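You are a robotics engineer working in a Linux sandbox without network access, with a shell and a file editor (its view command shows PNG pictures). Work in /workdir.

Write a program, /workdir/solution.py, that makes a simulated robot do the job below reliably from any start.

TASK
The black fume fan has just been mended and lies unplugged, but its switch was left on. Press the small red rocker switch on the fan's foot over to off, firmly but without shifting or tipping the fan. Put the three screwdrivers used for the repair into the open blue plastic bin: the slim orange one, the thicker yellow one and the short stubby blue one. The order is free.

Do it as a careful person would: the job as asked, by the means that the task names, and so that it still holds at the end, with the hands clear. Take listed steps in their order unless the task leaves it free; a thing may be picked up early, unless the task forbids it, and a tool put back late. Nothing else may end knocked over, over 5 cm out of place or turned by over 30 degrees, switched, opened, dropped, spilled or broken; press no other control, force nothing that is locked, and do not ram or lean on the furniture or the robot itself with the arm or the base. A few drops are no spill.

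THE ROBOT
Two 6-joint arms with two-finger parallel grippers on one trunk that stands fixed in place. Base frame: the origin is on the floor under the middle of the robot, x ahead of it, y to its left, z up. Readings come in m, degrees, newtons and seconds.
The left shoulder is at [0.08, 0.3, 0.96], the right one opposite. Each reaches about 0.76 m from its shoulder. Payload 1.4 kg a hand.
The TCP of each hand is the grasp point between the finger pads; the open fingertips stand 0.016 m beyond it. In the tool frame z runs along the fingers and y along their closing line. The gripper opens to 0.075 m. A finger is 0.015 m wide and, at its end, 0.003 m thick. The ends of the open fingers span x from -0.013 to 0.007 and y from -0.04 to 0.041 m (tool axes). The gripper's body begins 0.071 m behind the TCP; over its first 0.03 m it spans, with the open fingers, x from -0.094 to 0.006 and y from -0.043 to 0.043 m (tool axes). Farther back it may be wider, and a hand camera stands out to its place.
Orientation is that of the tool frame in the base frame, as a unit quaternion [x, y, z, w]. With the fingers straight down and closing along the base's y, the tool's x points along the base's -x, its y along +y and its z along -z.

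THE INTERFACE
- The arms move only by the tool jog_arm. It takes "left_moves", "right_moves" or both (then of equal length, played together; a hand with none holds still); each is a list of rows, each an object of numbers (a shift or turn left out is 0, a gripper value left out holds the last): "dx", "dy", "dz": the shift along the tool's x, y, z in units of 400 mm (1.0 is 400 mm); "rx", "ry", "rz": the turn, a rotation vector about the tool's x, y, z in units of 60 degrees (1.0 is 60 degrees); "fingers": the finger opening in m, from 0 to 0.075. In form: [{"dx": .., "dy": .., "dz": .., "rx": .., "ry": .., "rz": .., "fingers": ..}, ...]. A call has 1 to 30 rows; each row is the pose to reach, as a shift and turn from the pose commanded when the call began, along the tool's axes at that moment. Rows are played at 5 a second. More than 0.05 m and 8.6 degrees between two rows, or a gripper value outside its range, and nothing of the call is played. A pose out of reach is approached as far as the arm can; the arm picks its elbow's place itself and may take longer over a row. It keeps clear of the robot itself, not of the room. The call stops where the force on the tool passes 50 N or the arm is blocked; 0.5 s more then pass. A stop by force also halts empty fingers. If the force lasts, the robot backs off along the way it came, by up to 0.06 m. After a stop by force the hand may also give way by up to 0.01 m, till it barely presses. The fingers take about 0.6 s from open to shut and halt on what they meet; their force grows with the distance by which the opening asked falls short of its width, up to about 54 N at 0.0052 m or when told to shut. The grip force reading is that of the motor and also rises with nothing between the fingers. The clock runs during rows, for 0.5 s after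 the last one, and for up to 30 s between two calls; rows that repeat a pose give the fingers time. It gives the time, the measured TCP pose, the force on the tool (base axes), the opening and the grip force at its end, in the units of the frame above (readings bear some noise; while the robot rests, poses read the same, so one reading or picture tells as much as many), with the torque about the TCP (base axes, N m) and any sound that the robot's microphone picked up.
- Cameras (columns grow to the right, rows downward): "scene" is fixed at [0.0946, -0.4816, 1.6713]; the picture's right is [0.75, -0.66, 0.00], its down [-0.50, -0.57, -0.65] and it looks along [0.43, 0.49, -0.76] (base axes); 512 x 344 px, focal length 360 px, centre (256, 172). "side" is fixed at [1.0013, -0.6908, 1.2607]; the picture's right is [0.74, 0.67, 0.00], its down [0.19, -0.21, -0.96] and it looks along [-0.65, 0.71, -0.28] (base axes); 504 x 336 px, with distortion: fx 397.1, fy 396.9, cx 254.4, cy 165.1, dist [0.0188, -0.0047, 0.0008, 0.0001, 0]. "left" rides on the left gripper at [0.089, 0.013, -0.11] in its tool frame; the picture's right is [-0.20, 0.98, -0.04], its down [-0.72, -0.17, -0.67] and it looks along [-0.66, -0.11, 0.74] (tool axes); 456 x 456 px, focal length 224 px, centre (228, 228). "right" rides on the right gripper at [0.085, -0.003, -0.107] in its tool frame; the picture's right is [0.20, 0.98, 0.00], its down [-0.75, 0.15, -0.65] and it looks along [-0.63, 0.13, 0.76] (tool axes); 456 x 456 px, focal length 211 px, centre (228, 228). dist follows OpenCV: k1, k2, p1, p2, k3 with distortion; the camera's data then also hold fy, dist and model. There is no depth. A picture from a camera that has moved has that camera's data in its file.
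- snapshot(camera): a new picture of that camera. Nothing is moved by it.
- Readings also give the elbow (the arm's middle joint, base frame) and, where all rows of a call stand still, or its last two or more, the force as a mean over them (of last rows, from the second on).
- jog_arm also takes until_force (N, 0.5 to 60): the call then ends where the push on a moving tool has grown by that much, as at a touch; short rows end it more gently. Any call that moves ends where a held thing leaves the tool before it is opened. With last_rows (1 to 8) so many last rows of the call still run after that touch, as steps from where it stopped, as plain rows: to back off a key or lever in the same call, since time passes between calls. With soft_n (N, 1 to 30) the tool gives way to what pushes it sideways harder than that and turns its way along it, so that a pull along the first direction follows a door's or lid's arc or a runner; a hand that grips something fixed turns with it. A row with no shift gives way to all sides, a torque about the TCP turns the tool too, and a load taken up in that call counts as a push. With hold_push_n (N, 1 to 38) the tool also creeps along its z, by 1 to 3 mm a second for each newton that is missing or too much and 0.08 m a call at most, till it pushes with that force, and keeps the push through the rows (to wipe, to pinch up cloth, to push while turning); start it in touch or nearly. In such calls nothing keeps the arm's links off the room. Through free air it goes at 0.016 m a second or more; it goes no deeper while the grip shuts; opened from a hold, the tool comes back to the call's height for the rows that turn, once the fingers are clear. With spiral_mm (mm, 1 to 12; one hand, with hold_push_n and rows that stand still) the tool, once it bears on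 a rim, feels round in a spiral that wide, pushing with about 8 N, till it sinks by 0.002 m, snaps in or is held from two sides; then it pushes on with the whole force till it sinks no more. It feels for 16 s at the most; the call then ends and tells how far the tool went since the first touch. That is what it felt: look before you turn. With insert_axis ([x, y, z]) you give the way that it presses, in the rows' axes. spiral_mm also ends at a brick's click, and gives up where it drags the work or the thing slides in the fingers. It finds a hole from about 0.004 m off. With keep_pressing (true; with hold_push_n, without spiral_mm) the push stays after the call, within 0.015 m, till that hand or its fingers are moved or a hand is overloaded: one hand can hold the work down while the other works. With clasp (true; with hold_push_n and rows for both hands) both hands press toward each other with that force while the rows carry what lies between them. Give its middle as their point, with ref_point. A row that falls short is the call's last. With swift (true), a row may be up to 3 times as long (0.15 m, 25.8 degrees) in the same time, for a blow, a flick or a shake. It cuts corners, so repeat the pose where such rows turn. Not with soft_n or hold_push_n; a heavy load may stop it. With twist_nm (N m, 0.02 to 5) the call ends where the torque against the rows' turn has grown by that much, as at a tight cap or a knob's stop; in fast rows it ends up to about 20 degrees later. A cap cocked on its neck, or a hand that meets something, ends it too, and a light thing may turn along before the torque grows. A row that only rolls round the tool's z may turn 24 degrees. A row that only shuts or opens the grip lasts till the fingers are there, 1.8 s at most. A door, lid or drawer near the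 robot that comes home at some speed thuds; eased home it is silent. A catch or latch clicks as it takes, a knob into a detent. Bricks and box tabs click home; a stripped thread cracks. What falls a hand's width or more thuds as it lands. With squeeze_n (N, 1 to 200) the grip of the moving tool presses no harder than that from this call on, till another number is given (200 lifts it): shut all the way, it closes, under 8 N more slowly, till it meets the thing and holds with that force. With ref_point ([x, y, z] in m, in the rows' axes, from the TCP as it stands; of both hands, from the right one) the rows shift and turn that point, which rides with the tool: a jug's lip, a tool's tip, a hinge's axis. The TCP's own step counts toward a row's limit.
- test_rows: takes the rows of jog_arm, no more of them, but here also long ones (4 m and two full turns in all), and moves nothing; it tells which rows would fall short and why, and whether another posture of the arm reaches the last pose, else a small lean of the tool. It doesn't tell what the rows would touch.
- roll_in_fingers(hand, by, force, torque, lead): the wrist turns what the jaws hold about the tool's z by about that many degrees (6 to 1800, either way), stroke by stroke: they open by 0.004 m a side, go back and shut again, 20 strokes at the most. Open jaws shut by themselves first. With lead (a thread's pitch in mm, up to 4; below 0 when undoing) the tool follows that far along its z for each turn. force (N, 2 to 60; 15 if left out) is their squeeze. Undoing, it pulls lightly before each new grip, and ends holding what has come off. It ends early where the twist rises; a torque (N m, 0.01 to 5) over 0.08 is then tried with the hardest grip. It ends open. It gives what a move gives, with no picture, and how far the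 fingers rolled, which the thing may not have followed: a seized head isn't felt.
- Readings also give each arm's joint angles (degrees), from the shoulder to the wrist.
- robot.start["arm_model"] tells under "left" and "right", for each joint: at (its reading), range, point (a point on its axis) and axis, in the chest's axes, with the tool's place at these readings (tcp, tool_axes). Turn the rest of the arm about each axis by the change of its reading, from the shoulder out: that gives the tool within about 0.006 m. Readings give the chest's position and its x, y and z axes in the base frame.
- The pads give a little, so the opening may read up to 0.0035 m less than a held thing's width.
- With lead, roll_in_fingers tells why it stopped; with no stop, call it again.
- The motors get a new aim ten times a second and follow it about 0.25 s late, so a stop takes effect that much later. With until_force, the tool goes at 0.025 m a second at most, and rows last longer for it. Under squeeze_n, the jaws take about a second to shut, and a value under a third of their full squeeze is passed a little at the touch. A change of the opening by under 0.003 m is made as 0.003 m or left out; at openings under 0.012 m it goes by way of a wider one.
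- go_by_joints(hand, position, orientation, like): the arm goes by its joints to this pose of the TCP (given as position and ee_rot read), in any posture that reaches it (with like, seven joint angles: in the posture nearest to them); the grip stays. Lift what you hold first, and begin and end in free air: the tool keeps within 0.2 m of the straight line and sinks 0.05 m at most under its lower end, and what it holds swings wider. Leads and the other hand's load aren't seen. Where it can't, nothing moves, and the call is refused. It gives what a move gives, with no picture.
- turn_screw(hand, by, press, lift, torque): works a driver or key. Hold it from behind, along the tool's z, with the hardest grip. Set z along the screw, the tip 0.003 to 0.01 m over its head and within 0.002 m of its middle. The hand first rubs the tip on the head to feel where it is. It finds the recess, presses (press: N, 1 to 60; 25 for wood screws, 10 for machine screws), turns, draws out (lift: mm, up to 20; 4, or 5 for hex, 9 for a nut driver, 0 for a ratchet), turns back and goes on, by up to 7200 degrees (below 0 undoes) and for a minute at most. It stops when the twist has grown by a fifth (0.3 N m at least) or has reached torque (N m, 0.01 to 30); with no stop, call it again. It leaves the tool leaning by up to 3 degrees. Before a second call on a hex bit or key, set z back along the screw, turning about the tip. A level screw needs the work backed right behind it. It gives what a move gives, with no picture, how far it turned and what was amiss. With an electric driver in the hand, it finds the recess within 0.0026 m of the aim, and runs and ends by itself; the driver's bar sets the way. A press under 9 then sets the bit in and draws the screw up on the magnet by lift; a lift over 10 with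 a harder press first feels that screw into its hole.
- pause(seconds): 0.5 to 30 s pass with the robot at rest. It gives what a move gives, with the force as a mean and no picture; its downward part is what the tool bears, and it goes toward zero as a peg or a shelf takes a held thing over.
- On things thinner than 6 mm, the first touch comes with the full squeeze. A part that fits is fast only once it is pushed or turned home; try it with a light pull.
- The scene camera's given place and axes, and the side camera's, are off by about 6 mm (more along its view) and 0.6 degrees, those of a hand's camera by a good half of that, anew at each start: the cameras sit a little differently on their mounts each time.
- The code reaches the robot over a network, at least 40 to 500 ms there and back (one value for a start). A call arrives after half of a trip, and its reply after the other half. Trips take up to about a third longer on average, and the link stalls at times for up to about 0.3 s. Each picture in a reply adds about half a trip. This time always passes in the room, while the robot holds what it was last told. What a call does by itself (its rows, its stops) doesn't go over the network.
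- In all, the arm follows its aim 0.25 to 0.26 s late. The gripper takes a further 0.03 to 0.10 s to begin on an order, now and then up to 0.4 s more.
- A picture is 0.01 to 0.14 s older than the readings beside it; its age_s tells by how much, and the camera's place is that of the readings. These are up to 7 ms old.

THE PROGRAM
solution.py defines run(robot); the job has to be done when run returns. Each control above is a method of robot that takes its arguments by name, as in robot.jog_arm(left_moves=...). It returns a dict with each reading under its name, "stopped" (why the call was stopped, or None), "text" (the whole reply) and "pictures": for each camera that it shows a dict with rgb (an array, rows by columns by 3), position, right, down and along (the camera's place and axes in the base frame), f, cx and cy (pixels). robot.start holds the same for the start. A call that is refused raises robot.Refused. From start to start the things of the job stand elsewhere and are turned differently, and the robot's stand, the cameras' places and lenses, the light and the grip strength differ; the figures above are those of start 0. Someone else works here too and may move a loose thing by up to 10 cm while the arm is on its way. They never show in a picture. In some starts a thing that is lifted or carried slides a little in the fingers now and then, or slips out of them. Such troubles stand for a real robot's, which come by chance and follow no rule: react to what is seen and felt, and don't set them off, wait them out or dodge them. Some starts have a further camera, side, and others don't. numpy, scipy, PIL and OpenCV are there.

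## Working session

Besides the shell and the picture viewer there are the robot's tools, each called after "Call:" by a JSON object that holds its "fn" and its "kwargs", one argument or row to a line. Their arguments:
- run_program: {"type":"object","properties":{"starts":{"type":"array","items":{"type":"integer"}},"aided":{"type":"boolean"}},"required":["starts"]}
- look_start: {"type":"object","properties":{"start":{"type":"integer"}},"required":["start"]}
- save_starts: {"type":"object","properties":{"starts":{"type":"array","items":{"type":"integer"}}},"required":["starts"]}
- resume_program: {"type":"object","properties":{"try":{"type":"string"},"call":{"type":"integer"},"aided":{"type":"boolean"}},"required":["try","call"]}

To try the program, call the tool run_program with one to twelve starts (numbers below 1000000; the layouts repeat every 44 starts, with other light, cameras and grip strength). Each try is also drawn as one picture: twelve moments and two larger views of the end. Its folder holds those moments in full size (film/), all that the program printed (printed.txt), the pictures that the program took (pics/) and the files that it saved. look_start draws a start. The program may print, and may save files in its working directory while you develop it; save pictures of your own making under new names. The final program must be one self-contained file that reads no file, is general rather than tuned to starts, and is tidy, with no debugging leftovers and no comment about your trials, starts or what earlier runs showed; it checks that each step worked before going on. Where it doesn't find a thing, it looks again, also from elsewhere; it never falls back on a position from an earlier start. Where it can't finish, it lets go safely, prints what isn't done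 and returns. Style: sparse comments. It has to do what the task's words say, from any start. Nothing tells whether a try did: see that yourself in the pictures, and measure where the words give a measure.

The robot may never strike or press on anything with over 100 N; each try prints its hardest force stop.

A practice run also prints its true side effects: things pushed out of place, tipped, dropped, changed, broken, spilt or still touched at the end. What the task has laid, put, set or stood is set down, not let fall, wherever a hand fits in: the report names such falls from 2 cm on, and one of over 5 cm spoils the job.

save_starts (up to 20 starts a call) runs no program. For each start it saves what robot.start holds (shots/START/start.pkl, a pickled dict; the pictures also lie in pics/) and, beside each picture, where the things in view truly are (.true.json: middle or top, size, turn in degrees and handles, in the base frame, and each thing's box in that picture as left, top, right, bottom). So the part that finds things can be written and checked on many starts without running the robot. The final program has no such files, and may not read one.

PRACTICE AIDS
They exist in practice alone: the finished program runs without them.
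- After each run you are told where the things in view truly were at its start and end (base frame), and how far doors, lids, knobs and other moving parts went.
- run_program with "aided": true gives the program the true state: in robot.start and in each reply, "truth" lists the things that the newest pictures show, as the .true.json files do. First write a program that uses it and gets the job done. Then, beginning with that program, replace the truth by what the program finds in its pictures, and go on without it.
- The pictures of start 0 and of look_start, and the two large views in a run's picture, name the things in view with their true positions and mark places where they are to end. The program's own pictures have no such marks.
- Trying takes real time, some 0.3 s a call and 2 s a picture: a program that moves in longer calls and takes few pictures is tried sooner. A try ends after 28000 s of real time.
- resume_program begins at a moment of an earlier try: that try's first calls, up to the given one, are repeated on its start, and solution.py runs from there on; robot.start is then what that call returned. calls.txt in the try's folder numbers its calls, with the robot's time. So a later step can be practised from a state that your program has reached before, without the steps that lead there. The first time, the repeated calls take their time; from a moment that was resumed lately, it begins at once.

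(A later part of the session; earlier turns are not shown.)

```bash
cd /workdir; mkdir -p v; cat > mont.py <<'E'
import cv2, numpy as np, sys
def mont(ims, cols, w=None, h=None):
    w=w or max(i.shape[1] for i in ims); h=h or max(i.shape[0] for i in ims)
    rows=(len(ims)+cols-1)//cols
    M=np.zeros((rows*h,cols*w,3),np.uint8)
    for k,i in enumerate(ims):
        i=i[:h,:w]
        M[k//cols*h:k//cols*h+i.shape[0],k%cols*w:k%cols*w+i.shape[1]]=i
    return M
if __name__=='__main__':
    for g in range(4):
        ims=[]
        for s in range(g*9,min(32,g*9+9)):
            i=cv2.imread(f'shots/{s}/pics/000_scene.png'); cv2.putText(i,str(s),(5,20),0,0.7,(0,255,0),2); ims.append(i)
        cv2.imwrite(f'v/scene{g}.png',mont(ims,3))
E
python3 mont.py
```

```text
(no output)
```

View /workdir/v/scene0.png

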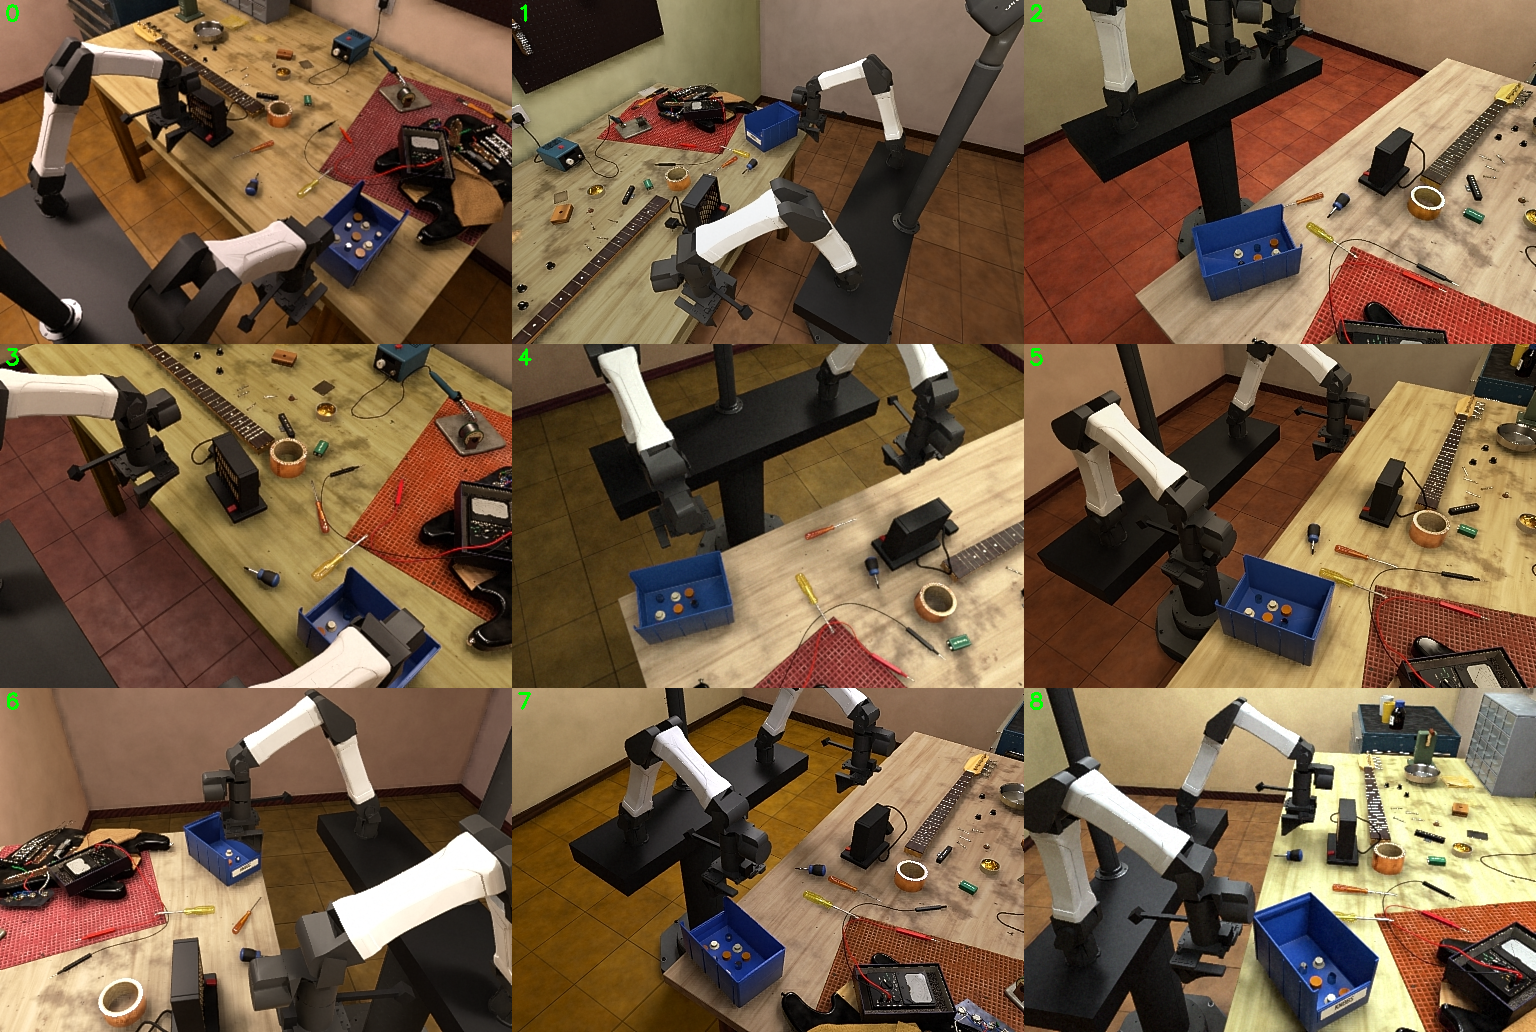

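View /workdir/v/scene1.png

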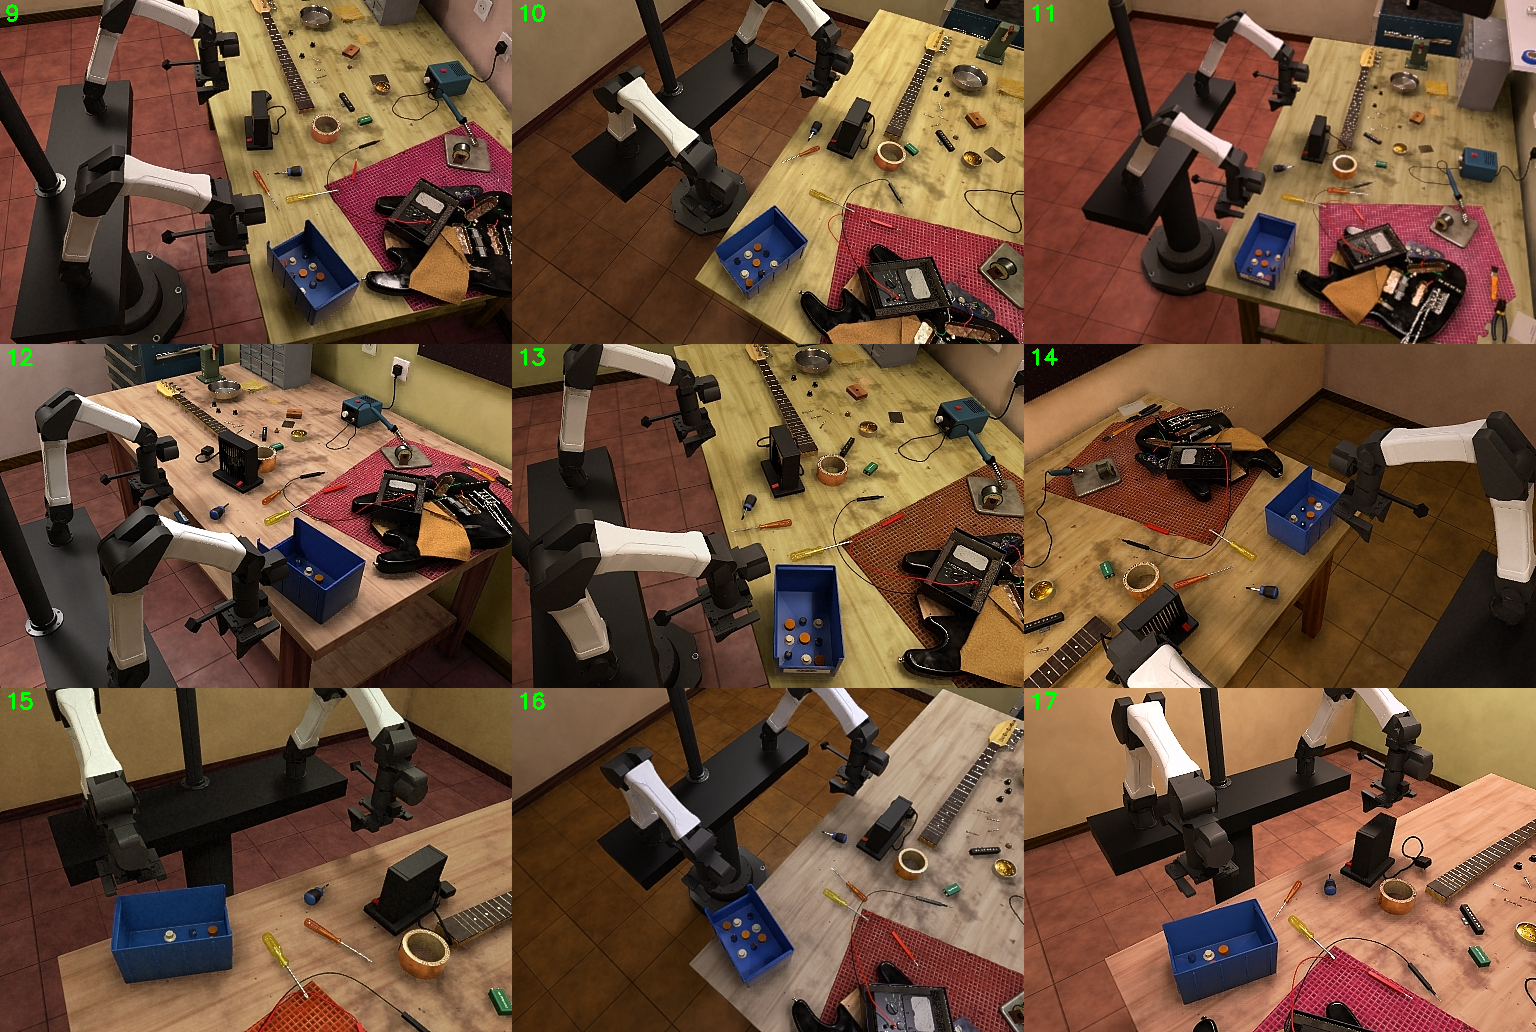

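```bash
cd /workdir; python3 - <<'E'
import cv2
from mont import mont
ims=[]
for s,c,b in [(3,'scene',(40,20,300,200)),(13,'scene',(120,150,380,330)),(12,'scene',(140,160,400,340)),(15,'scene',(250,60,510,240))]:
    i=cv2.imread(f'shots/{s}/pics/000_{c}.png')[b[1]:b[3],b[0]:b[2]]
    ims.append(cv2.resize(i,None,fx=3,fy=3,interpolation=cv2.INTER_CUBIC))
M=mont(ims,2)
M=((M/255.)**0.6*255).astype('uint8')
cv2.imwrite('v/a.png',M)
ims=[]
for s in [0,3,4,7,17,10]:
    ims.append(cv2.imread(f'shots/{s}/pics/000_left.png')[::-1,::-1])
cv2.imwrite('v/b.png',mont(ims,3))
E
```

```text
(no output)
```

View /workdir/v/a.png

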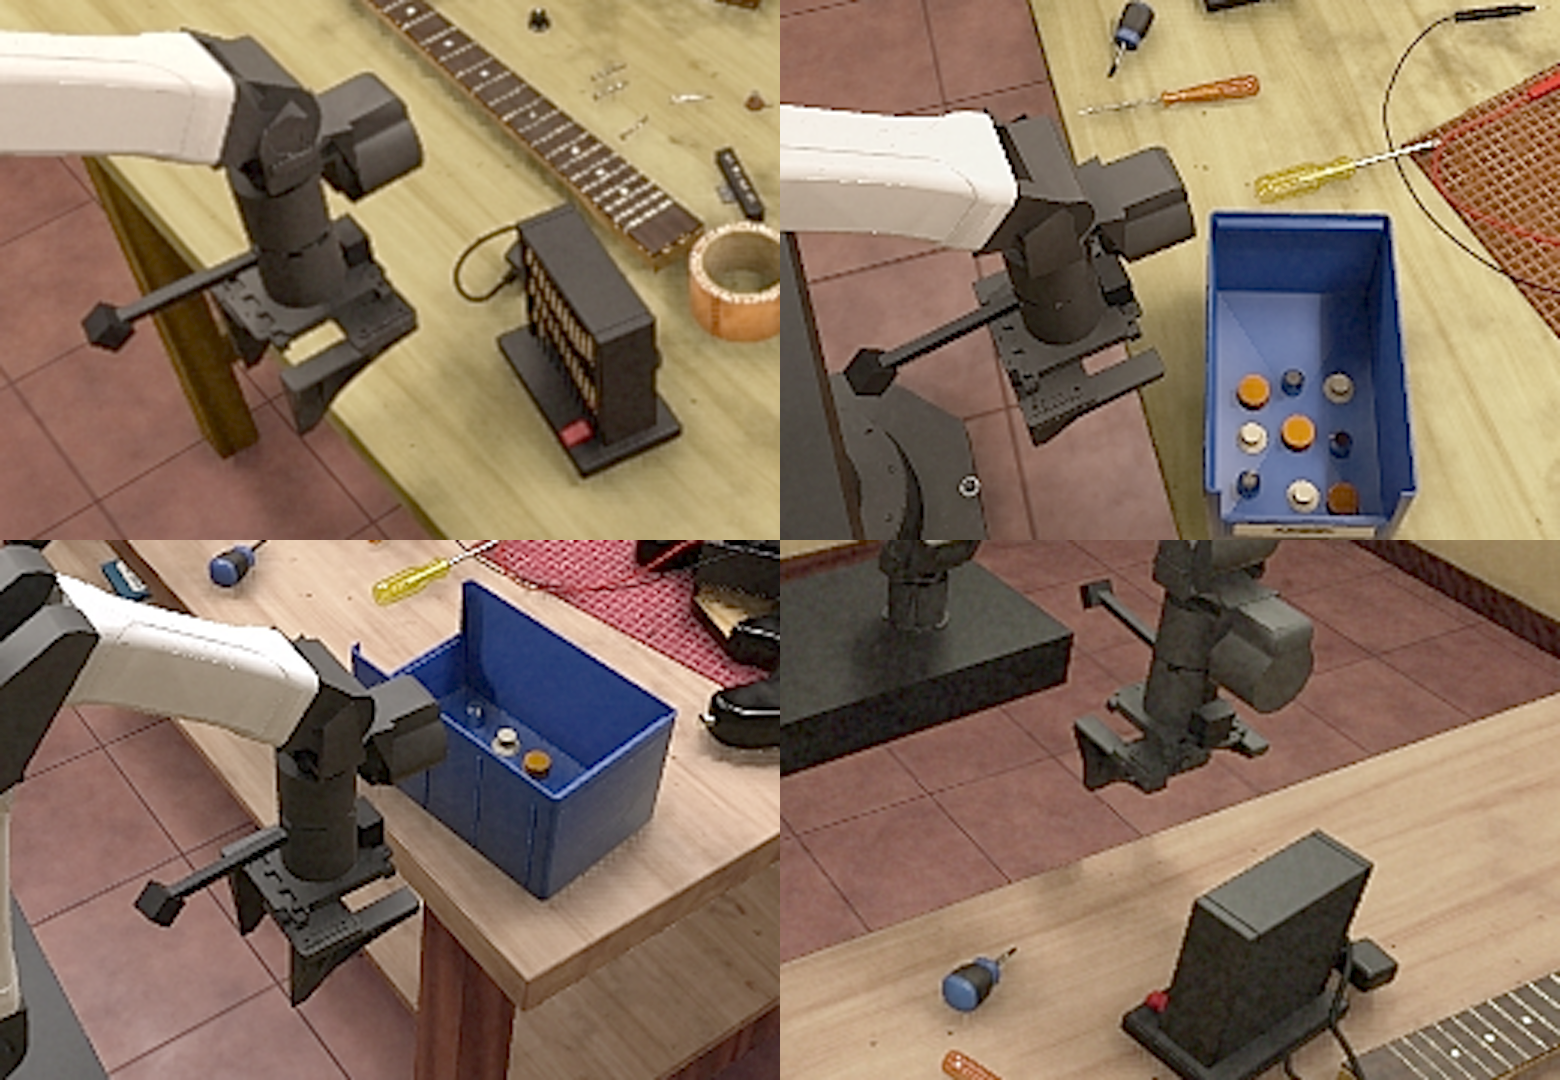

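View /workdir/v/b.png

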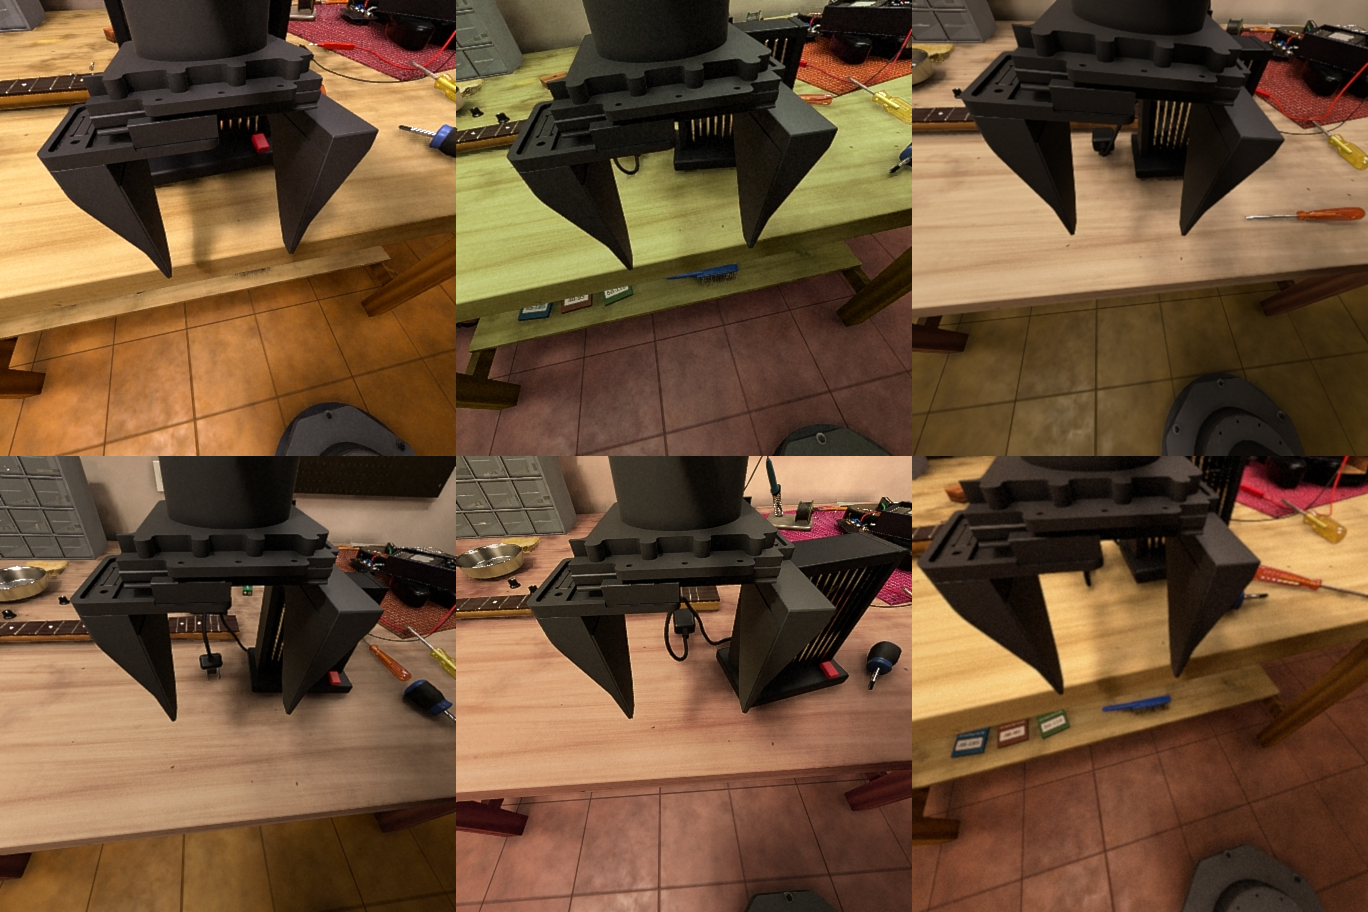

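```bash
cd /workdir; cat > common.py <<'E'
import pickle, json, glob, numpy as np
from scipy.spatial.transform import Rotation as Ro
def load(s):
    d=pickle.load(open(f'/workdir/shots/{s}/start.pkl','rb'))
    T={}; K=[]
    for f in glob.glob(f'/workdir/shots/{s}/pics/*.true.json'):
        for t in json.load(open(f))['things']:
            T[t['name']]=t
            if t['name'].endswith('knob') and not any(k['centre']==t['centre'] for k in K): K.append(t)
    T['knobs']=K
    return d,T
E
python3 - <<'E'
from common import *
np.set_printoptions(precision=3,suppress=True,linewidth=200)
names=set()
for s in range(32):
    d,T=load(s); names|=set(T)
    o=f"{s:2d} z={T['knob bin']['foot_top_z'][0]:.3f} "
    for n,k in [('flat screwdriver',.26),('cross-head screwdriver',.26),('stubby screwdriver',.25)]:
        t=T.get(n)
        if not t: o+=' none '; continue
        a=np.radians(t['yaw']); h=np.array(t['centre'][:2])-k*t['size'][0]*np.array([np.cos(a),np.sin(a)])
        r=h-[.06,-.3]; l=h-[.06,.3]
        w=lambda x:(x+180)%360-180
        o+=f"| {n[:4]} R{np.hypot(*r):.2f} {w(t['yaw']-np.degrees(np.arctan2(r[1],r[0]))):4.0f} L{np.hypot(*l):.2f} {w(t['yaw']-np.degrees(np.arctan2(l[1],l[0]))):4.0f} "
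    b=np.array(T['knob bin']['centre'][:2]); r=b-[.06,-.3]
    o+=f"| bin R{np.hypot(*r):.2f} {w(T['knob bin']['yaw']-90-np.degrees(np.arctan2(r[1],r[0]))):4.0f} "
    f=np.array(T['fume fan']['centre'][:2])+[-.035,-.047]
    o+=f"| sw L{np.hypot(*(f-[.06,.3])):.2f} yaw {T['fume fan']['yaw']+90:3.0f}"
    print(o)
print(names)
for s in range(0,32,3):
    d,T=load(s)
    for h in ['left','right']:
        R=Ro.from_quat(d[h+'_ee_rot']).as_matrix(); p=d['pictures'][h]
        print(s,h,R.T@(np.array(p['position'])-d[h+'_position']),R.T@p['along'],p['f'],p['rgb'].shape,p.get('dist'))
for s in range(32):
    d,T=load(s); print(s,[(k,v['rgb'].shape[:2],v.get('model')) for k,v in d['pictures'].items() if k in('scene','side')], d['pictures'].get('side',{}).get('position'),d['left_position'],d['right_position']) if s>19 else 0
E
```

```text
 0 z=0.836 | flat R0.72  130 L0.62 -177 | cros R0.60  -18 L0.70   36 | stub R0.54   -1 L0.54   67 | bin R0.52    3 | sw L0.47 yaw   5
 1 z=0.855 | flat R0.69   45 L0.65   98 | cros R0.65  -21 L0.67   34 | stub R0.60   53 L0.58  114 | bin R0.55   61 | sw L0.45 yaw  11
 2 z=0.729 | flat R0.55 -142 L0.59  -78 | cros R0.61  -15 L0.71   38 | stub R0.63 -112 L0.62  -55 | bin R0.52   65 | sw L0.56 yaw   3
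 3 z=0.799 | flat R0.73   32 L0.71   81 | cros R0.61  -21 L0.69   34 | stub R0.54   81 L0.56  147 | bin R0.49   84 | sw L0.53 yaw -11
 4 z=0.772 | flat R0.50   45 L0.48  120 | cros R0.55  -24 L0.65   36 | stub R0.66  -55 L0.58    2 | bin R0.42  -94 | sw L0.52 yaw  -2
 5 z=0.850 | flat R0.62  -17 L0.66   38 | cros R0.59  -16 L0.72   38 | stub R0.53  -96 L0.57  -30 | bin R0.50 -172 | sw L0.58 yaw   0
 6 z=0.755 | flat R0.46 -154 L0.59  -86 | cros R0.53  -18 L0.71   38 | stub R0.52  130 L0.52 -159 | bin R0.43  130 | sw L0.58 yaw  -5
 7 z=0.754 | flat R0.60  -26 L0.59   35 | cros R0.54  -20 L0.63   41 | stub R0.53  170 L0.52 -121 | bin R0.46 -178 | sw L0.49 yaw  -2
 8 z=0.861 | flat R0.64  -29 L0.61   29 | cros R0.56  -18 L0.66   40 | stub R0.59  131 L0.42 -158 | bin R0.48  -53 | sw L0.51 yaw   3
 9 z=0.765 | flat R0.58 -102 L0.58  -40 | cros R0.64  -14 L0.71   38 | stub R0.69  148 L0.67 -159 | bin R0.58  118 | sw L0.51 yaw  -4
10 z=0.830 | flat R0.62 -157 L0.53  -95 | cros R0.66  -15 L0.71   37 | stub R0.66 -130 L0.46  -68 | bin R0.58 -102 | sw L0.55 yaw   8
11 z=0.757 | flat R0.75  -13 L0.75   34 | cros R0.57  -19 L0.66   39 | stub R0.55   -5 L0.51   64 | bin R0.53  -84 | sw L0.54 yaw   2
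12 z=0.887 | flat R0.75  -12 L0.64   39 | cros R0.65  -26 L0.64   29 | stub R0.61  -14 L0.46   53 | bin R0.50   95 | sw L0.55 yaw  14
13 z=0.831 | flat R0.55  142 L0.62 -157 | cros R0.54  -17 L0.73   37 | stub R0.57 -168 L0.53 -102 | bin R0.44 -104 | sw L0.61 yaw  -6
14 z=0.777 | flat R0.74 -146 L0.68  -97 | cros R0.63  -16 L0.71   37 | stub R0.53   -5 L0.57   61 | bin R0.53  -90 | sw L0.56 yaw   0
15 z=0.817 | flat R0.63   -8 L0.61   50 | cros R0.57  -24 L0.67   34 | stub R0.58   72 L0.51  138 | bin R0.43   66 | sw L0.56 yaw   6
16 z=0.846 | flat R0.70  144 L0.71 -165 | cros R0.64  -19 L0.70   34 | stub R0.64  153 L0.51 -145 | bin R0.49  168 | sw L0.56 yaw   1
17 z=0.770 | flat R0.47  -93 L0.55  -22 | cros R0.55  -17 L0.68   40 | stub R0.56  105 L0.54  170 | bin R0.51 -100 | sw L0.46 yaw  14
18 z=0.754 | flat R0.70  -40 L0.65   13 | cros R0.54  -22 L0.66   36 | stub R0.64  127 L0.57 -174 | bin R0.45   -3 | sw L0.49 yaw  -4
19 z=0.773 | flat R0.63  -45 L0.62   12 | cros R0.54  -19 L0.69   38 | stub R0.57   88 L0.50  156 | bin R0.44   -4 | sw L0.55 yaw  -3
20 z=0.864 | flat R0.54  -34 L0.53   34 | cros R0.59  -22 L0.67   35 | stub R0.60   30 L0.50   96 | bin R0.44   77 | sw L0.54 yaw   1
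21 z=0.744 | flat R0.59 -162 L0.52  -97 | cros R0.66  -20 L0.69   33 | stub R0.73  -56 L0.60   -4 | bin R0.55  -85 | sw L0.57 yaw   4
22 z=0.742 | flat R0.49   78 L0.54  149 | cros R0.55  -23 L0.66   36 | stub R0.55    6 L0.61   68 | bin R0.44  -28 | sw L0.48 yaw  -5
23 z=0.750 | flat R0.60   70 L0.65  127 | cros R0.59  -21 L0.70   33 | stub R0.54  102 L0.60  165 | bin R0.41  120 | sw L0.55 yaw   9
24 z=0.776 | flat R0.58  169 L0.67 -134 | cros R0.54  -19 L0.70   38 | stub R0.62  149 L0.61 -152 | bin R0.42  -37 | sw L0.52 yaw -26
25 z=0.837 | flat R0.56  -20 L0.66   37 | cros R0.51  -20 L0.68   39 | stub R0.54   82 L0.59  145 | bin R0.39 -101 | sw L0.54 yaw  -5
26 z=0.753 | flat R0.60  -44 L0.68   11 | cros R0.54  -17 L0.72   38 | stub R0.58   89 L0.52  156 | bin R0.41 -146 | sw L0.59 yaw  -5
27 z=0.857 | flat R0.47   84 L0.61  150 | cros R0.55  -23 L0.66   36 | stub R0.62  152 L0.60 -149 | bin R0.48   25 | sw L0.53 yaw   5
28 z=0.852 | flat R0.67  -31 L0.59   25 | cros R0.57  -19 L0.64   40 | stub R0.51   24 L0.50   97 | bin R0.42   31 | sw L0.47 yaw  26
29 z=0.851 | flat R0.65  -51 L0.53    9 | cros R0.61  -31 L0.58   29 | stub R0.59  -61 L0.38   13 | bin R0.48   49 | sw L0.40 yaw  21
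30 z=0.749 | flat R0.49  132 L0.52 -155 | cros R0.53  -21 L0.65   38 | stub R0.52   34 L0.44  111 | bin R0.46  -89 | sw L0.47 yaw  -6
31 z=0.770 | flat R0.61   -2 L0.64   55 | cros R0.55  -18 L0.65   41 | stub R0.51   -0 L0.43   78 | bin R0.45  -63 | sw L0.42 yaw  13
{'black test lead', 'fume fan switch', 'fume fan cord', 'red test lead', 'bass neck', 'spare pickup', 'fan rotor', 'fume fan', 'roll of copper tape', 'stubby screwdriver', 'flat screwdriver', 'dome knob', 'barrel knob', 'knob bin', 'skirted knob', 'fume fan plug', 'cross-head screwdriver', 'knobs'}
0 left [ 0.089  0.013 -0.111] [-0.664 -0.109  0.74 ] 223.7 (456, 456, 3) None
0 right [ 0.085 -0.004 -0.107] [-0.633  0.128  0.764] 211.1 (456, 456, 3) None
3 left [ 0.088  0.012 -0.11 ] [-0.639 -0.058  0.767] 233.2 (456, 456, 3) None
3 right [ 0.077 -0.012 -0.106] [-0.668  0.049  0.742] 198.3 (456, 456, 3) None
6 left [ 0.081  0.006 -0.107] [-0.6   -0.096  0.794] 217.9 (456, 456, 3) None
6 right [ 0.082 -0.002 -0.109] [-0.544  0.096  0.833] 201.6 (456, 456, 3) None
9 left [ 0.086  0.011 -0.107] [-0.612 -0.129  0.781] 206.0 (456, 456, 3) None
9 right [ 0.086 -0.006 -0.107] [-0.624  0.103  0.774] 190.7 (456, 456, 3) None
12 left [ 0.078  0.009 -0.108] [-0.613 -0.07   0.787] 231.0 (456, 456, 3) None
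12 right [ 0.082 -0.009 -0.108] [-0.64  -0.006  0.769] 203.9 (456, 456, 3) None
15 left [ 0.085  0.005 -0.109] [-0.611 -0.089  0.787] 232.4 (456, 456, 3) None
15 right [ 0.085 -0.014 -0.109] [-0.593  0.046  0.804] 231.6 (456, 456, 3) None
18 left [ 0.085  0.013 -0.107] [-0.562 -0.025  0.827] 239.7 (456, 456, 3) None
18 right [ 0.081 -0.003 -0.108] [-0.536  0.116  0.836] 211.2 (456, 456, 3) None
21 left [ 0.088  0.002 -0.109] [-0.614 -0.084  0.785] 222.2 (456, 456, 3) None
21 right [ 0.088 -0.009 -0.109] [-0.569  0.007  0.822] 232.3 (456, 456, 3) None
24 left [ 0.083  0.014 -0.11 ] [-0.549 -0.079  0.832] 206.4 (456, 456, 3) None
24 right [ 0.086 -0.015 -0.108] [-0.661  0.078  0.747] 192.1 (456, 456, 3) None
27 left [ 0.08   0.009 -0.109] [-0.566 -0.007  0.824] 230.9 (456, 456, 3) None
27 right [ 0.077 -0.01  -0.104] [-0.669  0.094  0.737] 203.0 (456, 456, 3) None
30 left [ 0.082  0.01  -0.106] [-0.643 -0.035  0.765] 194.7 (456, 456, 3) None
30 right [ 0.089 -0.012 -0.109] [-0.618  0.004  0.786] 221.6 (456, 456, 3) None
20 [('scene', (344, 512), None), ('side', (336, 504), 'radial')] [ 0.902 -1.186  1.364] [0.3967, 0.2985, 0.8842] [0.3056, -0.2994, 0.8839]
21 [('scene', (344, 512), None), ('side', (336, 504), 'radial')] [ 0.631 -1.192  1.232] [0.3971, 0.3001, 0.8857] [0.3977, -0.3029, 0.8845]
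22 [('scene', (344, 512), None), ('side', (336, 504), 'radial')] [ 0.98  -1.537  1.479] [0.3978, 0.3019, 0.8856] [0.3984, -0.2995, 0.8844]
23 [('scene', (344, 512), None), ('side', (336, 504), 'radial')] [ 1.137 -0.626  1.129] [0.3988, 0.3031, 0.8888] [0.3979, -0.3032, 0.8874]
24 [('scene', (344, 512), None), ('side', (336, 504), 'radial')] [0.921 1.017 1.249] [0.3973, 0.2997, 0.8853] [0.3063, -0.3001, 0.884]
25 [('scene', (344, 512), None), ('side', (336, 504), 'radial')] [ 1.033 -0.708  1.333] [0.3054, 0.2989, 1.0317] [0.2379, -0.4612, 1.0337]
26 [('scene', (344, 512), None), ('side', (336, 504), 'radial')] [ 0.972 -0.819  1.152] [0.397, 0.2994, 0.8854] [0.3974, -0.2995, 0.8844]
27 [('scene', (344, 512), None), ('side', (336, 504), 'radial')] [ 1.01  -0.811  1.236] [0.3967, 0.3023, 0.8859] [0.3059, -0.3005, 0.8845]
28 [('scene', (344, 512), None), ('side', (336, 504), 'radial')] [ 1.161 -0.566  1.23 ] [0.3972, 0.3003, 0.8848] [0.2932, -0.3779, 0.8842]
29 [('scene', (344, 512), None), ('side', (336, 504), 'radial')] [ 0.667 -1.516  1.643] [0.3083, 0.3026, 0.8857] [0.3082, -0.3004, 0.8851]
30 [('scene', (344, 512), None), ('side', (336, 504), 'radial')] [ 0.697 -1.18   1.269] [0.3989, 0.3001, 0.8855] [0.3971, -0.2994, 0.8841]
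31 [('scene', (344, 512), None), ('side', (336, 504), 'radial')] [ 1.274 -0.934  1.405] [0.3955, 0.3018, 0.8855] [0.3063, -0.2998, 0.8838]
```

```bash
cd /workdir; python3 - <<'E'
from common import *
import cv2
from mont import mont
np.set_printoptions(precision=1,suppress=True,linewidth=200)
def proj(p,X):
    d=np.array(X)-p['position']; return np.array([p['cx']+p['f']*(d@p['right'])/(d@p['along']),p['cy']+p['f']*(d@p['down'])/(d@p['along'])])
for s in range(0,16):
    d,T=load(s)
    for h in ['scene','left','right']:
        p=d['pictures'][h]; o=''
        for t in json.load(open(f'shots/{s}/pics/000_{h}.true.json'))['things']:
            if 'box' in t and t['name'] in('fume fan switch','stubby screwdriver','dome knob','fume fan plug','fan rotor'):
                b=np.array(t['box'])
                if b.min()>0 and b.max()<455: o+=f" {t['name'][-6:]} {(b[:2]+b[2:])/2-proj(p,t['centre'])}"
        if o: print(s,h,o)
for s in range(32):
    d,T=load(s)
    for n in ['black test lead','red test lead','roll of copper tape','bass neck','spare pickup']:
        if n in T: print(s,T[n])
E
```

```text
0 scene  driver [-3.3  2.1]  rotor [-4.7 -1.2] e knob [-0.7  0. ] e knob [-0.8  0.2] e knob [-0.2  0.1]
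0 left  switch [-5.7 13. ]
0 right  driver [-11.4  -1.8] n plug [-26.1  14.6]
1 scene  driver [ 1.8 -0.1]  rotor [1.6 3.2] n plug [ 0.8 -0.6]
1 left  switch [ 8.6 -5.4]
2 scene  driver [-0.2 -0.4] e knob [-1.3  0.6]
2 left  switch [ 0.6 -6.7] driver [ 1.1 -7.1]  rotor [-3.9 -7.6]
2 right  driver [-0.3 -2.2]
3 scene  switch [ 3.3 -6. ] driver [ 4.4 -2.3]  rotor [-0.  -7.1] e knob [ 3.6 -4.8] n plug [-4.1 -5.2]
3 left   rotor [ 20.7 -33.7]
3 right  driver [-20.1  -6.8]
4 scene  driver [-1.6 -1.7] e knob [ 0.6 -3.2] e knob [-0.3 -2.5] n plug [ 3.9 -3.7]
4 left   rotor [28.8 -3.4] n plug [8.6 5. ]
4 right  driver [ 18.9 -12.7]
5 scene  driver [-1.8 -1.5] e knob [-2.3 -1.3] e knob [-1.6 -1.6]
5 left  n plug [-6.7 -9.1]
6 scene  switch [1.5 2.6] driver [-3.4  1.4] e knob [0.6 1.6]
6 left  driver [-1.6 19.4] n plug [2.  2.4]  rotor [-19.8  35.5]
6 right  switch [ -3.  -10.6] driver [ -7.6 -10.8] e knob [-2.3 -2. ] e knob [-2.2 -5.1] e knob [-1.3 -4. ]
7 scene  driver [-5.  -0.5] e knob [-5.9 -1.3] n plug [-0.1 -2.7] e knob [-5.8 -1.1]
7 left  switch [-5.5 -9.9] n plug [-3.2 -6. ]  rotor [26.  -6.4]
7 right  driver [-2.7 -4.8] e knob [ 1.9 -7.6] e knob [ 1.5 -8.8]
8 scene  driver [-1.   0.7] e knob [-2.   1.2] e knob [-2.6  1.8]
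8 left  driver [ 5.6 -3.7]
9 scene  driver [0.1 0.7] n plug [ 3.3 -0.5] e knob [-0.3  1.4] e knob [-0.3  1.1]
9 left  driver [ -7.8 -11.4]  rotor [17.  -4.6] n plug [-6.7  0.3]
9 right  driver [ 0.8 -9.2]
10 scene  driver [-3.4 -1.5] e knob [-6.3 -1.7] n plug [-2.8 -1.1] e knob [-6.  -1.5] e knob [-6.2 -1.2]
10 left  driver [-17.3  -8.9]
11 scene  driver [-2.9  4.5] e knob [-2.5  3. ] e knob [-2.3  2.7] n plug [-0.4  1.8] e knob [-2.3  3. ]
11 left  driver [ 4.3 -1.2]  rotor [21.6  1.9] n plug [7.6 4. ]
11 right  switch [-7.3 11.3] driver [-5.4  5.9]
12 scene  driver [ 2.2 -4. ] e knob [ 4.8 -5.4]  rotor [ 1.8 -6.8] n plug [ 3.3 -8.3]
12 left  driver [-12.5  -8.6] n plug [-2.9 11.4]
13 scene  switch [-1.6 -2.5] driver [-0.1 -2.1] e knob [-1.4 -2.7] e knob [-1.3 -3.3] e knob [-1.6 -3.5]
13 left  switch [-15.5  -6.6]
13 right  switch [-8.2  4.3] driver [-2.9  7.2] n plug [-0.3  9.5]
14 scene  switch [5.2 4.7] driver [5.8 6.7] e knob [4.5 6.3] e knob [4.2 5.7] n plug [-0.5  3.8]
14 left  n plug [ 1.3 -7.1]
14 right  driver [-3.1  2.8]
15 scene  switch [5.7 0.2] driver [4.7 3.7] e knob [ 6.3 -1.3]
15 left  driver [ 3.4 15.9]
1 {'name': 'bass neck', 'centre': [0.696, 0.729, 0.876], 'size': [0.766, 0.068, 0.041], 'yaw': -85.0, 'tilt': 0, 'foot_top_z': [0.855, 0.897], 'box': [361, 380, 456, 417]}
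3 {'name': 'black test lead', 'centre': [0.779, -0.11, 0.831], 'corners': [[0.906, -0.298, 0.9], [0.822, 0.101, 0.804], [0.73, 0.036, 0.8], [0.844, -0.282, 0.892]], 'top_z': 0.908, 'box': [0, 358, 79, 421]}
3 {'name': 'red test lead', 'centre': [0.81, -0.175, 0.841], 'corners': [[0.918, -0.288, 0.9], [0.874, -0.063, 0.808], [0.745, -0.101, 0.804], [0.852, -0.272, 0.901]], 'top_z': 0.907, 'box': [0, 371, 106, 427]}
3 {'name': 'roll of copper tape', 'centre': [0.766, 0.198, 0.823], 'size': [0.089, 0.089, 0.048], 'yaw': -90.0, 'tilt': 0, 'foot_top_z': [0.799, 0.847]}
4 {'name': 'roll of copper tape', 'centre': [0.754, 0.142, 0.795], 'size': [0.083, 0.083, 0.046], 'yaw': -75.0, 'tilt': 0, 'foot_top_z': [0.772, 0.818]}
5 {'name': 'roll of copper tape', 'centre': [0.789, 0.119, 0.876], 'size': [0.092, 0.092, 0.052], 'yaw': -121.0, 'tilt': 0, 'foot_top_z': [0.85, 0.902]}
8 {'name': 'roll of copper tape', 'centre': [0.715, 0.162, 0.887], 'size': [0.086, 0.086, 0.054], 'yaw': -68.0, 'tilt': 0, 'foot_top_z': [0.861, 0.914]}
11 {'name': 'black test lead', 'centre': [0.75, -0.154, 0.784], 'corners': [[0.888, -0.331, 0.852], [0.803, 0.038, 0.762], [0.677, -0.033, 0.758], [0.823, -0.317, 0.845]], 'top_z': 0.86, 'box': [0, 325, 59, 370]}
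15 {'name': 'roll of copper tape', 'centre': [0.76, 0.154, 0.84], 'size': [0.09, 0.09, 0.046], 'yaw': -76.0, 'tilt': 0, 'foot_top_z': [0.817, 0.863]}
17 {'name': 'black test lead', 'centre': [0.735, -0.172, 0.797], 'corners': [[0.862, -0.347, 0.866], [0.805, 0.002, 0.774], [0.678, -0.042, 0.771], [0.794, -0.33, 0.853]], 'top_z': 0.873, 'box': [0, 304, 42, 308]}
17 {'name': 'red test lead', 'centre': [0.741, -0.229, 0.809], 'corners': [[0.874, -0.337, 0.866], [0.77, -0.089, 0.778], [0.663, -0.165, 0.773], [0.813, -0.327, 0.868]], 'top_z': 0.873, 'box': [0, 313, 29, 325]}
17 {'name': 'roll of copper tape', 'centre': [0.653, 0.128, 0.792], 'size': [0.09, 0.09, 0.044], 'yaw': -35.0, 'tilt': 0, 'foot_top_z': [0.77, 0.814]}
20 {'name': 'roll of copper tape', 'centre': [0.78, 0.162, 0.888], 'size': [0.095, 0.095, 0.048], 'yaw': -118.0, 'tilt': 0, 'foot_top_z': [0.864, 0.912]}
20 {'name': 'spare pickup', 'centre': [0.823, 0.284, 0.872], 'size': [0.094, 0.03, 0.018], 'yaw': -57.0, 'tilt': 0, 'foot_top_z': [0.864, 0.881]}
24 {'name': 'black test lead', 'centre': [0.725, -0.215, 0.804], 'corners': [[0.835, -0.397, 0.874], [0.805, -0.036, 0.78], [0.676, -0.084, 0.777], [0.77, -0.375, 0.861]], 'top_z': 0.882, 'box': [0, 316, 48, 321]}
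24 {'name': 'roll of copper tape', 'centre': [0.703, 0.057, 0.8], 'size': [0.089, 0.089, 0.048], 'yaw': -134.0, 'tilt': 0, 'foot_top_z': [0.776, 0.824]}
24 {'name': 'bass neck', 'centre': [0.747, 0.558, 0.794], 'size': [0.765, 0.066, 0.037], 'yaw': -94.0, 'tilt': 0, 'foot_top_z': [0.775, 0.813], 'box': [178, 331, 456, 375]}
28 {'name': 'roll of copper tape', 'centre': [0.705, 0.194, 0.876], 'size': [0.089, 0.089, 0.047], 'yaw': -75.0, 'tilt': 0, 'foot_top_z': [0.852, 0.899]}
29 {'name': 'roll of copper tape', 'centre': [0.636, 0.288, 0.878], 'size': [0.081, 0.081, 0.054], 'yaw': -69.0, 'tilt': 0, 'foot_top_z': [0.851, 0.905]}
```

```bash
cd /workdir; cat > kin.py <<'E'
import numpy as np
from scipy.spatial.transform import Rotation as Rot


def unit(v):
    v = np.asarray(v, float)
    return v / np.maximum(np.linalg.norm(v, axis=-1, keepdims=True), 1e-12)


def tool_frame(heading, pitch=0.0, lean=0.0):
    """Fingers down with the camera behind them, pitched forward, leant sideways (radians)."""
    angles = np.stack(np.broadcast_arrays(heading, lean, np.pi - np.asarray(pitch)), -1)
    return Rot.from_euler("ZXY", angles).as_matrix()


def fk(model, q, chest):
    R, t = np.eye(3), np.zeros(3)
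    for a, p, d in zip(model["axis"], model["point"], np.radians(np.array(q) - model["at"])):
        S = Rot.from_rotvec(np.array(a) * d).as_matrix()
        t = t + R @ (np.array(p) - S @ p)
        R = R @ S
    return R @ model["tcp"] + t + chest, R @ np.array(model["tool_axes"]).T
E
cat > exp_head.py <<'E'
import pickle, time
import numpy as np
from scipy.spatial.transform import Rotation as Rot
def tool_frame(heading, pitch=0.0, lean=0.0):
    angles = np.stack(np.broadcast_arrays(heading, lean, np.pi - np.asarray(pitch)), -1)
    return Rot.from_euler("ZXY", angles).as_matrix()
D=np.radians
np.set_printoptions(precision=4,suppress=True,linewidth=200)
class B:
    def __init__(s,robot):
        s.r=robot; s.s=dict(robot.start); s.log=[('start',robot.start)]
    def up(s,tag,r):
        s.s.update(r); s.log.append((tag,r)); return r
    def pose(s,h):
        return np.array(s.s[h+'_position']),Rot.from_quat(s.s[h+'_ee_rot']).as_matrix()
    def rows(s,h,p,R,n=None,fingers=None,step=0.03):
        p0,R0=s.pose(h)
        d=R0.T@(np.array(p)-p0); w=Rot.from_matrix(R0.T@R).as_rotvec(degrees=True)
        n=n or max(1,int(np.ceil(max(np.linalg.norm(d)/step,np.linalg.norm(w)/7))))
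        out=[]
        for k in range(1,n+1):
            a=k/n
            o=dict(zip(('dx','dy','dz','rx','ry','rz'),map(float,np.r_[d*a/.4,w*a/60])))
            if fingers is not None: o['fingers']=fingers
            out.append(o)
        return out
    def go(s,h,p,R,fingers=None,step=0.03,**kw):
        return s.up('go',s.r.jog_arm(**{h+'_moves':s.rows(h,p,R,fingers=fingers,step=step)},**kw))
    def both(s,l,r,fingers=None):
        n=max(len(s.rows('left',*l)),len(s.rows('right',*r)))
        return s.up('go',s.r.jog_arm(left_moves=s.rows('left',*l,n=n,fingers=fingers),right_moves=s.rows('right',*r,n=n,fingers=fingers)))
    def snap(s,c,tag=None):
        return s.up(tag or 'snap',s.r.snapshot(camera=c))
    def save(s):
        pickle.dump(s.log,open('log.pkl','wb'))
E
cat exp_head.py > solution.py; cat >> solution.py <<'E'
def run(robot):
    b=B(robot)
    try:
        l=b.pose('left'); r=b.pose('right')
        o=b.both((np.r_[l[0][:2]-[.03,0],1.08],tool_frame(0,D(10))),(np.r_[r[0][:2]-[.03,0],1.08],tool_frame(0,D(10))))
        print(o['text']); print({k:v for k,v in o.items() if k not in('text','pictures','truth')},list(o['pictures']))
        o=b.both(([.40,.24,1.15],tool_frame(D(-25),D(20))),([.40,-.26,1.15],tool_frame(D(15),D(20))))
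        print(o['text'])
        for c in ['scene','left','right']:
            o=b.snap(c); print(o['text'],list(o))
        print(robot.test_rows(left_moves=b.rows('left',[.75,.24,1.15],tool_frame(0,0))))
        T={t['name']:t for t in robot.start['truth']}
        zt=T['knob bin']['foot_top_z'][0]
        for pitch in [0,30,50,60]:
            R=tool_frame(0,D(pitch)); x=0.52 if pitch<40 else 0.62
            b.go('left',[x,.48,zt+.25],R,fingers=0)
            b.go('left',[x,.48,zt+.08],R)
            o=b.go('left',[x,.48,zt+.08],R); print(pitch,'above',o['left_position'],o['left_ft_force'],o['left_joint angles'])
            o=b.go('left',[x,.48,zt-.02],R,step=.005,until_force=6); print(o['text'])
            b.snap('left')
            print('height',o['left_position'][2]-zt)
            o=b.go('left',[x,.48,zt+.25],R); print(o['left_position'])
    finally:
        b.save()
E
```

```text
(no output)
```

Call:
{"fn": "run_program", "kwargs": {
  "starts": [7],
  "aided": true
}}

```text
start 7: the program ran to its end; ended at 46 s after 30 calls; force stops 0; side effects: none; picture: runs/003_start7/film.png
truly, at the start (base frame, m): fume fan switch middle [0.52, 0.135, 0.78], turned to 12.0 degrees (shut -12.0, open 12.0); fume fan middle [0.557, 0.179, 0.828], turned -92.0 degrees; flat screwdriver middle [0.616, 0.011, 0.76], turned 5.0 degrees; knob bin middle [0.51, -0.401, 0.808], turned -101.0 degrees; stubby screwdriver middle [0.472, -0.004, 0.769], turned -155.0 degrees; cross-head screwdriver middle [0.601, -0.092, 0.766], turned 3.0 degrees; dome knob middle [0.452, -0.351, 0.765], turned -101.0 degrees; skirted knob middle [0.438, -0.391, 0.763], turned -54.0 degrees; skirted knob middle [0.49, -0.361, 0.763], turned 40.0 degrees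; barrel knob middle [0.428, -0.419, 0.763], turned -7.0 degrees; barrel knob middle [0.486, -0.397, 0.763], turned 87.0 degrees; dome knob middle [0.472, -0.428, 0.765], turned 134.0 degrees; barrel knob middle [0.526, -0.37, 0.763], turned -179.0 degrees; fume fan plug middle [0.557, 0.313, 0.77], turned -83.0 degrees; dome knob middle [0.529, -0.402, 0.765], turned -132.0 degrees; fan rotor middle [0.557, 0.179, 0.835], turned to 0.1 degrees (shut 0.0, open 360.0)
truly, at the end (base frame, m): fume fan switch middle [0.52, 0.135, 0.78], turned to 12.0 degrees (shut -12.0, open 12.0); fume fan middle [0.557, 0.179, 0.828], turned -92.0 degrees; flat screwdriver middle [0.616, 0.011, 0.76], turned 5.0 degrees; knob bin middle [0.51, -0.401, 0.808], turned -101.0 degrees; stubby screwdriver middle [0.472, -0.004, 0.769], turned -155.0 degrees; cross-head screwdriver middle [0.601, -0.092, 0.766], turned 3.0 degrees; bass neck middle [0.656, 0.645, 0.771], turned -87.0 degrees; fume fan plug middle [0.557, 0.313, 0.77], turned -83.0 degrees; fume fan cord middle [0.593, 0.273, 0.804]; control knob middle [0.773, 0.595, 0.76], turned 112.0 degrees; dome knob middle [0.452, -0.351, 0.765], turned -101.0 degrees; skirted knob middle [0.438, -0.391, 0.763], turned -54.0 degrees; spare pickup middle [0.754, 0.321, 0.762], turned -92.0 degrees; barrel knob middle [0.428, -0.419, 0.763], turned -7.0 degrees; skirted knob middle [0.49, -0.361, 0.763], turned 40.0 degrees; barrel knob middle [0.486, -0.397, 0.763], turned 87.0 degrees
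truly, parts that move: fume fan switch turns from -12 (shut) to 12 (open) degrees: 12 at the start, 12 to 12 on the way, 12 at the end; fan rotor turns from 0 (shut) to 360 (open) degrees: 0.1 at the start, 0.1 to 0.1 on the way, 0.1 at the end
100.0, -140.0]
chest position: [0.0001, -0.0, 0.9599]
chest axes: [[1.0, 0.0, 0.0], [0.0, 1.0, 0.0], [0.0, 0.0, 1.0]]
stopped in row 17 (left hand): the force on the tool changed by as much as was asked; the commanded pose now lies on the row's line, as far along as the tool got
height 0.011499999999999955
[0.5201, 0.4791, 1.0079]
50 above [0.6198, 0.479, 0.8329] [0.6, 1.4, 2.5] [-21.2, 47.5, 0.0, 83.4, 1.0, 73.9, -14.1]
clock: 33.7
left_position: [0.6171, 0.4784, 0.7783]
left_ee_rot: [-0.001, 0.909, -0.003, 0.416]
left_ft_force: [1.8, 0.0, -1.3]
left_torque: [0.05, -0.05, -0.02]
left_grip_width: 0.0
left_gripper_force: 39.7
left_joint angles: [-21.3, 53.8, 0.0, 85.1, -6.1, 73.8, -14.1]
left_elbow: [0.2771, 0.3848, 1.1161]
right_position: [0.3707, -0.3024, 1.0642]
right_ee_rot: [-0.007, 0.996, -0.001, 0.086]
right_ft_force: [0.6, -0.7, 0.7]
right_torque: [0.0, -0.03, 0.01]
right_grip_width: 0.0752
right_gripper_force: 0.1
right_joint angles: [-0.3, 12.5, 0.0, 70.1, 87.4, 90.0, -1.0]
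right_elbow: [0.1371, -0.3001, 1.218]
left joints allow a turn about the tool's z of: [100.0, -130.0]
chest position: [0.0001, -0.0, 0.9599]
chest axes: [[1.0, 0.0, 0.0], [0.0, 1.0, 0.0], [0.0, 0.0, 1.0]]
stopped in row 12 (left hand): the force on the tool changed by as much as was asked; the commanded pose now lies on the row's line, as far along as the tool got
height 0.02429999999999999
[0.6202, 0.4799, 1.0022]
60 above [0.6195, 0.4789, 0.8316] [0.8, -0.9, 2.3] [-22.3, 45.7, 0.0, 95.2, -19.0, 70.6, -11.6]
clock: 42.6
left_position: [0.6176, 0.4792, 0.8228]
left_ee_rot: [-0.001, 0.869, -0.003, 0.495]
left_ft_force: [1.6, -1.1, -0.5]
left_torque: [0.0, 0.0, 0.02]
left_grip_width: 0.0
left_gripper_force: 39.1
left_joint angles: [-22.4, 46.7, 0.0, 95.2, -19.2, 70.6, -11.6]
left_elbow: [0.256, 0.3811, 1.141]
right_position: [0.3707, -0.3026, 1.0642]
right_ee_rot: [-0.006, 0.996, -0.001, 0.086]
right_ft_force: [0.5, -0.7, 0.0]
right_torque: [0.04, -0.02, -0.04]
right_grip_width: 0.0752
right_gripper_force: 0.0
right_joint angles: [-0.3, 12.5, 0.0, 70.1, 87.4, 90.0, -1.0]
right_elbow: [0.1371, -0.3001, 1.218]
left joints allow a turn about the tool's z of: [100.0, -130.0]
chest position: [0.0001, -0.0, 0.9599]
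chest axes: [[1.0, 0.0, 0.0], [0.0, 1.0, 0.0], [0.0, 0.0, 1.0]]
stopped in row 3 (left hand): the force on the tool changed by as much as was asked; the commanded pose now lies on the row's line, as far along as the tool got
height 0.06879999999999997
[0.6192, 0.48, 0.9979]
```

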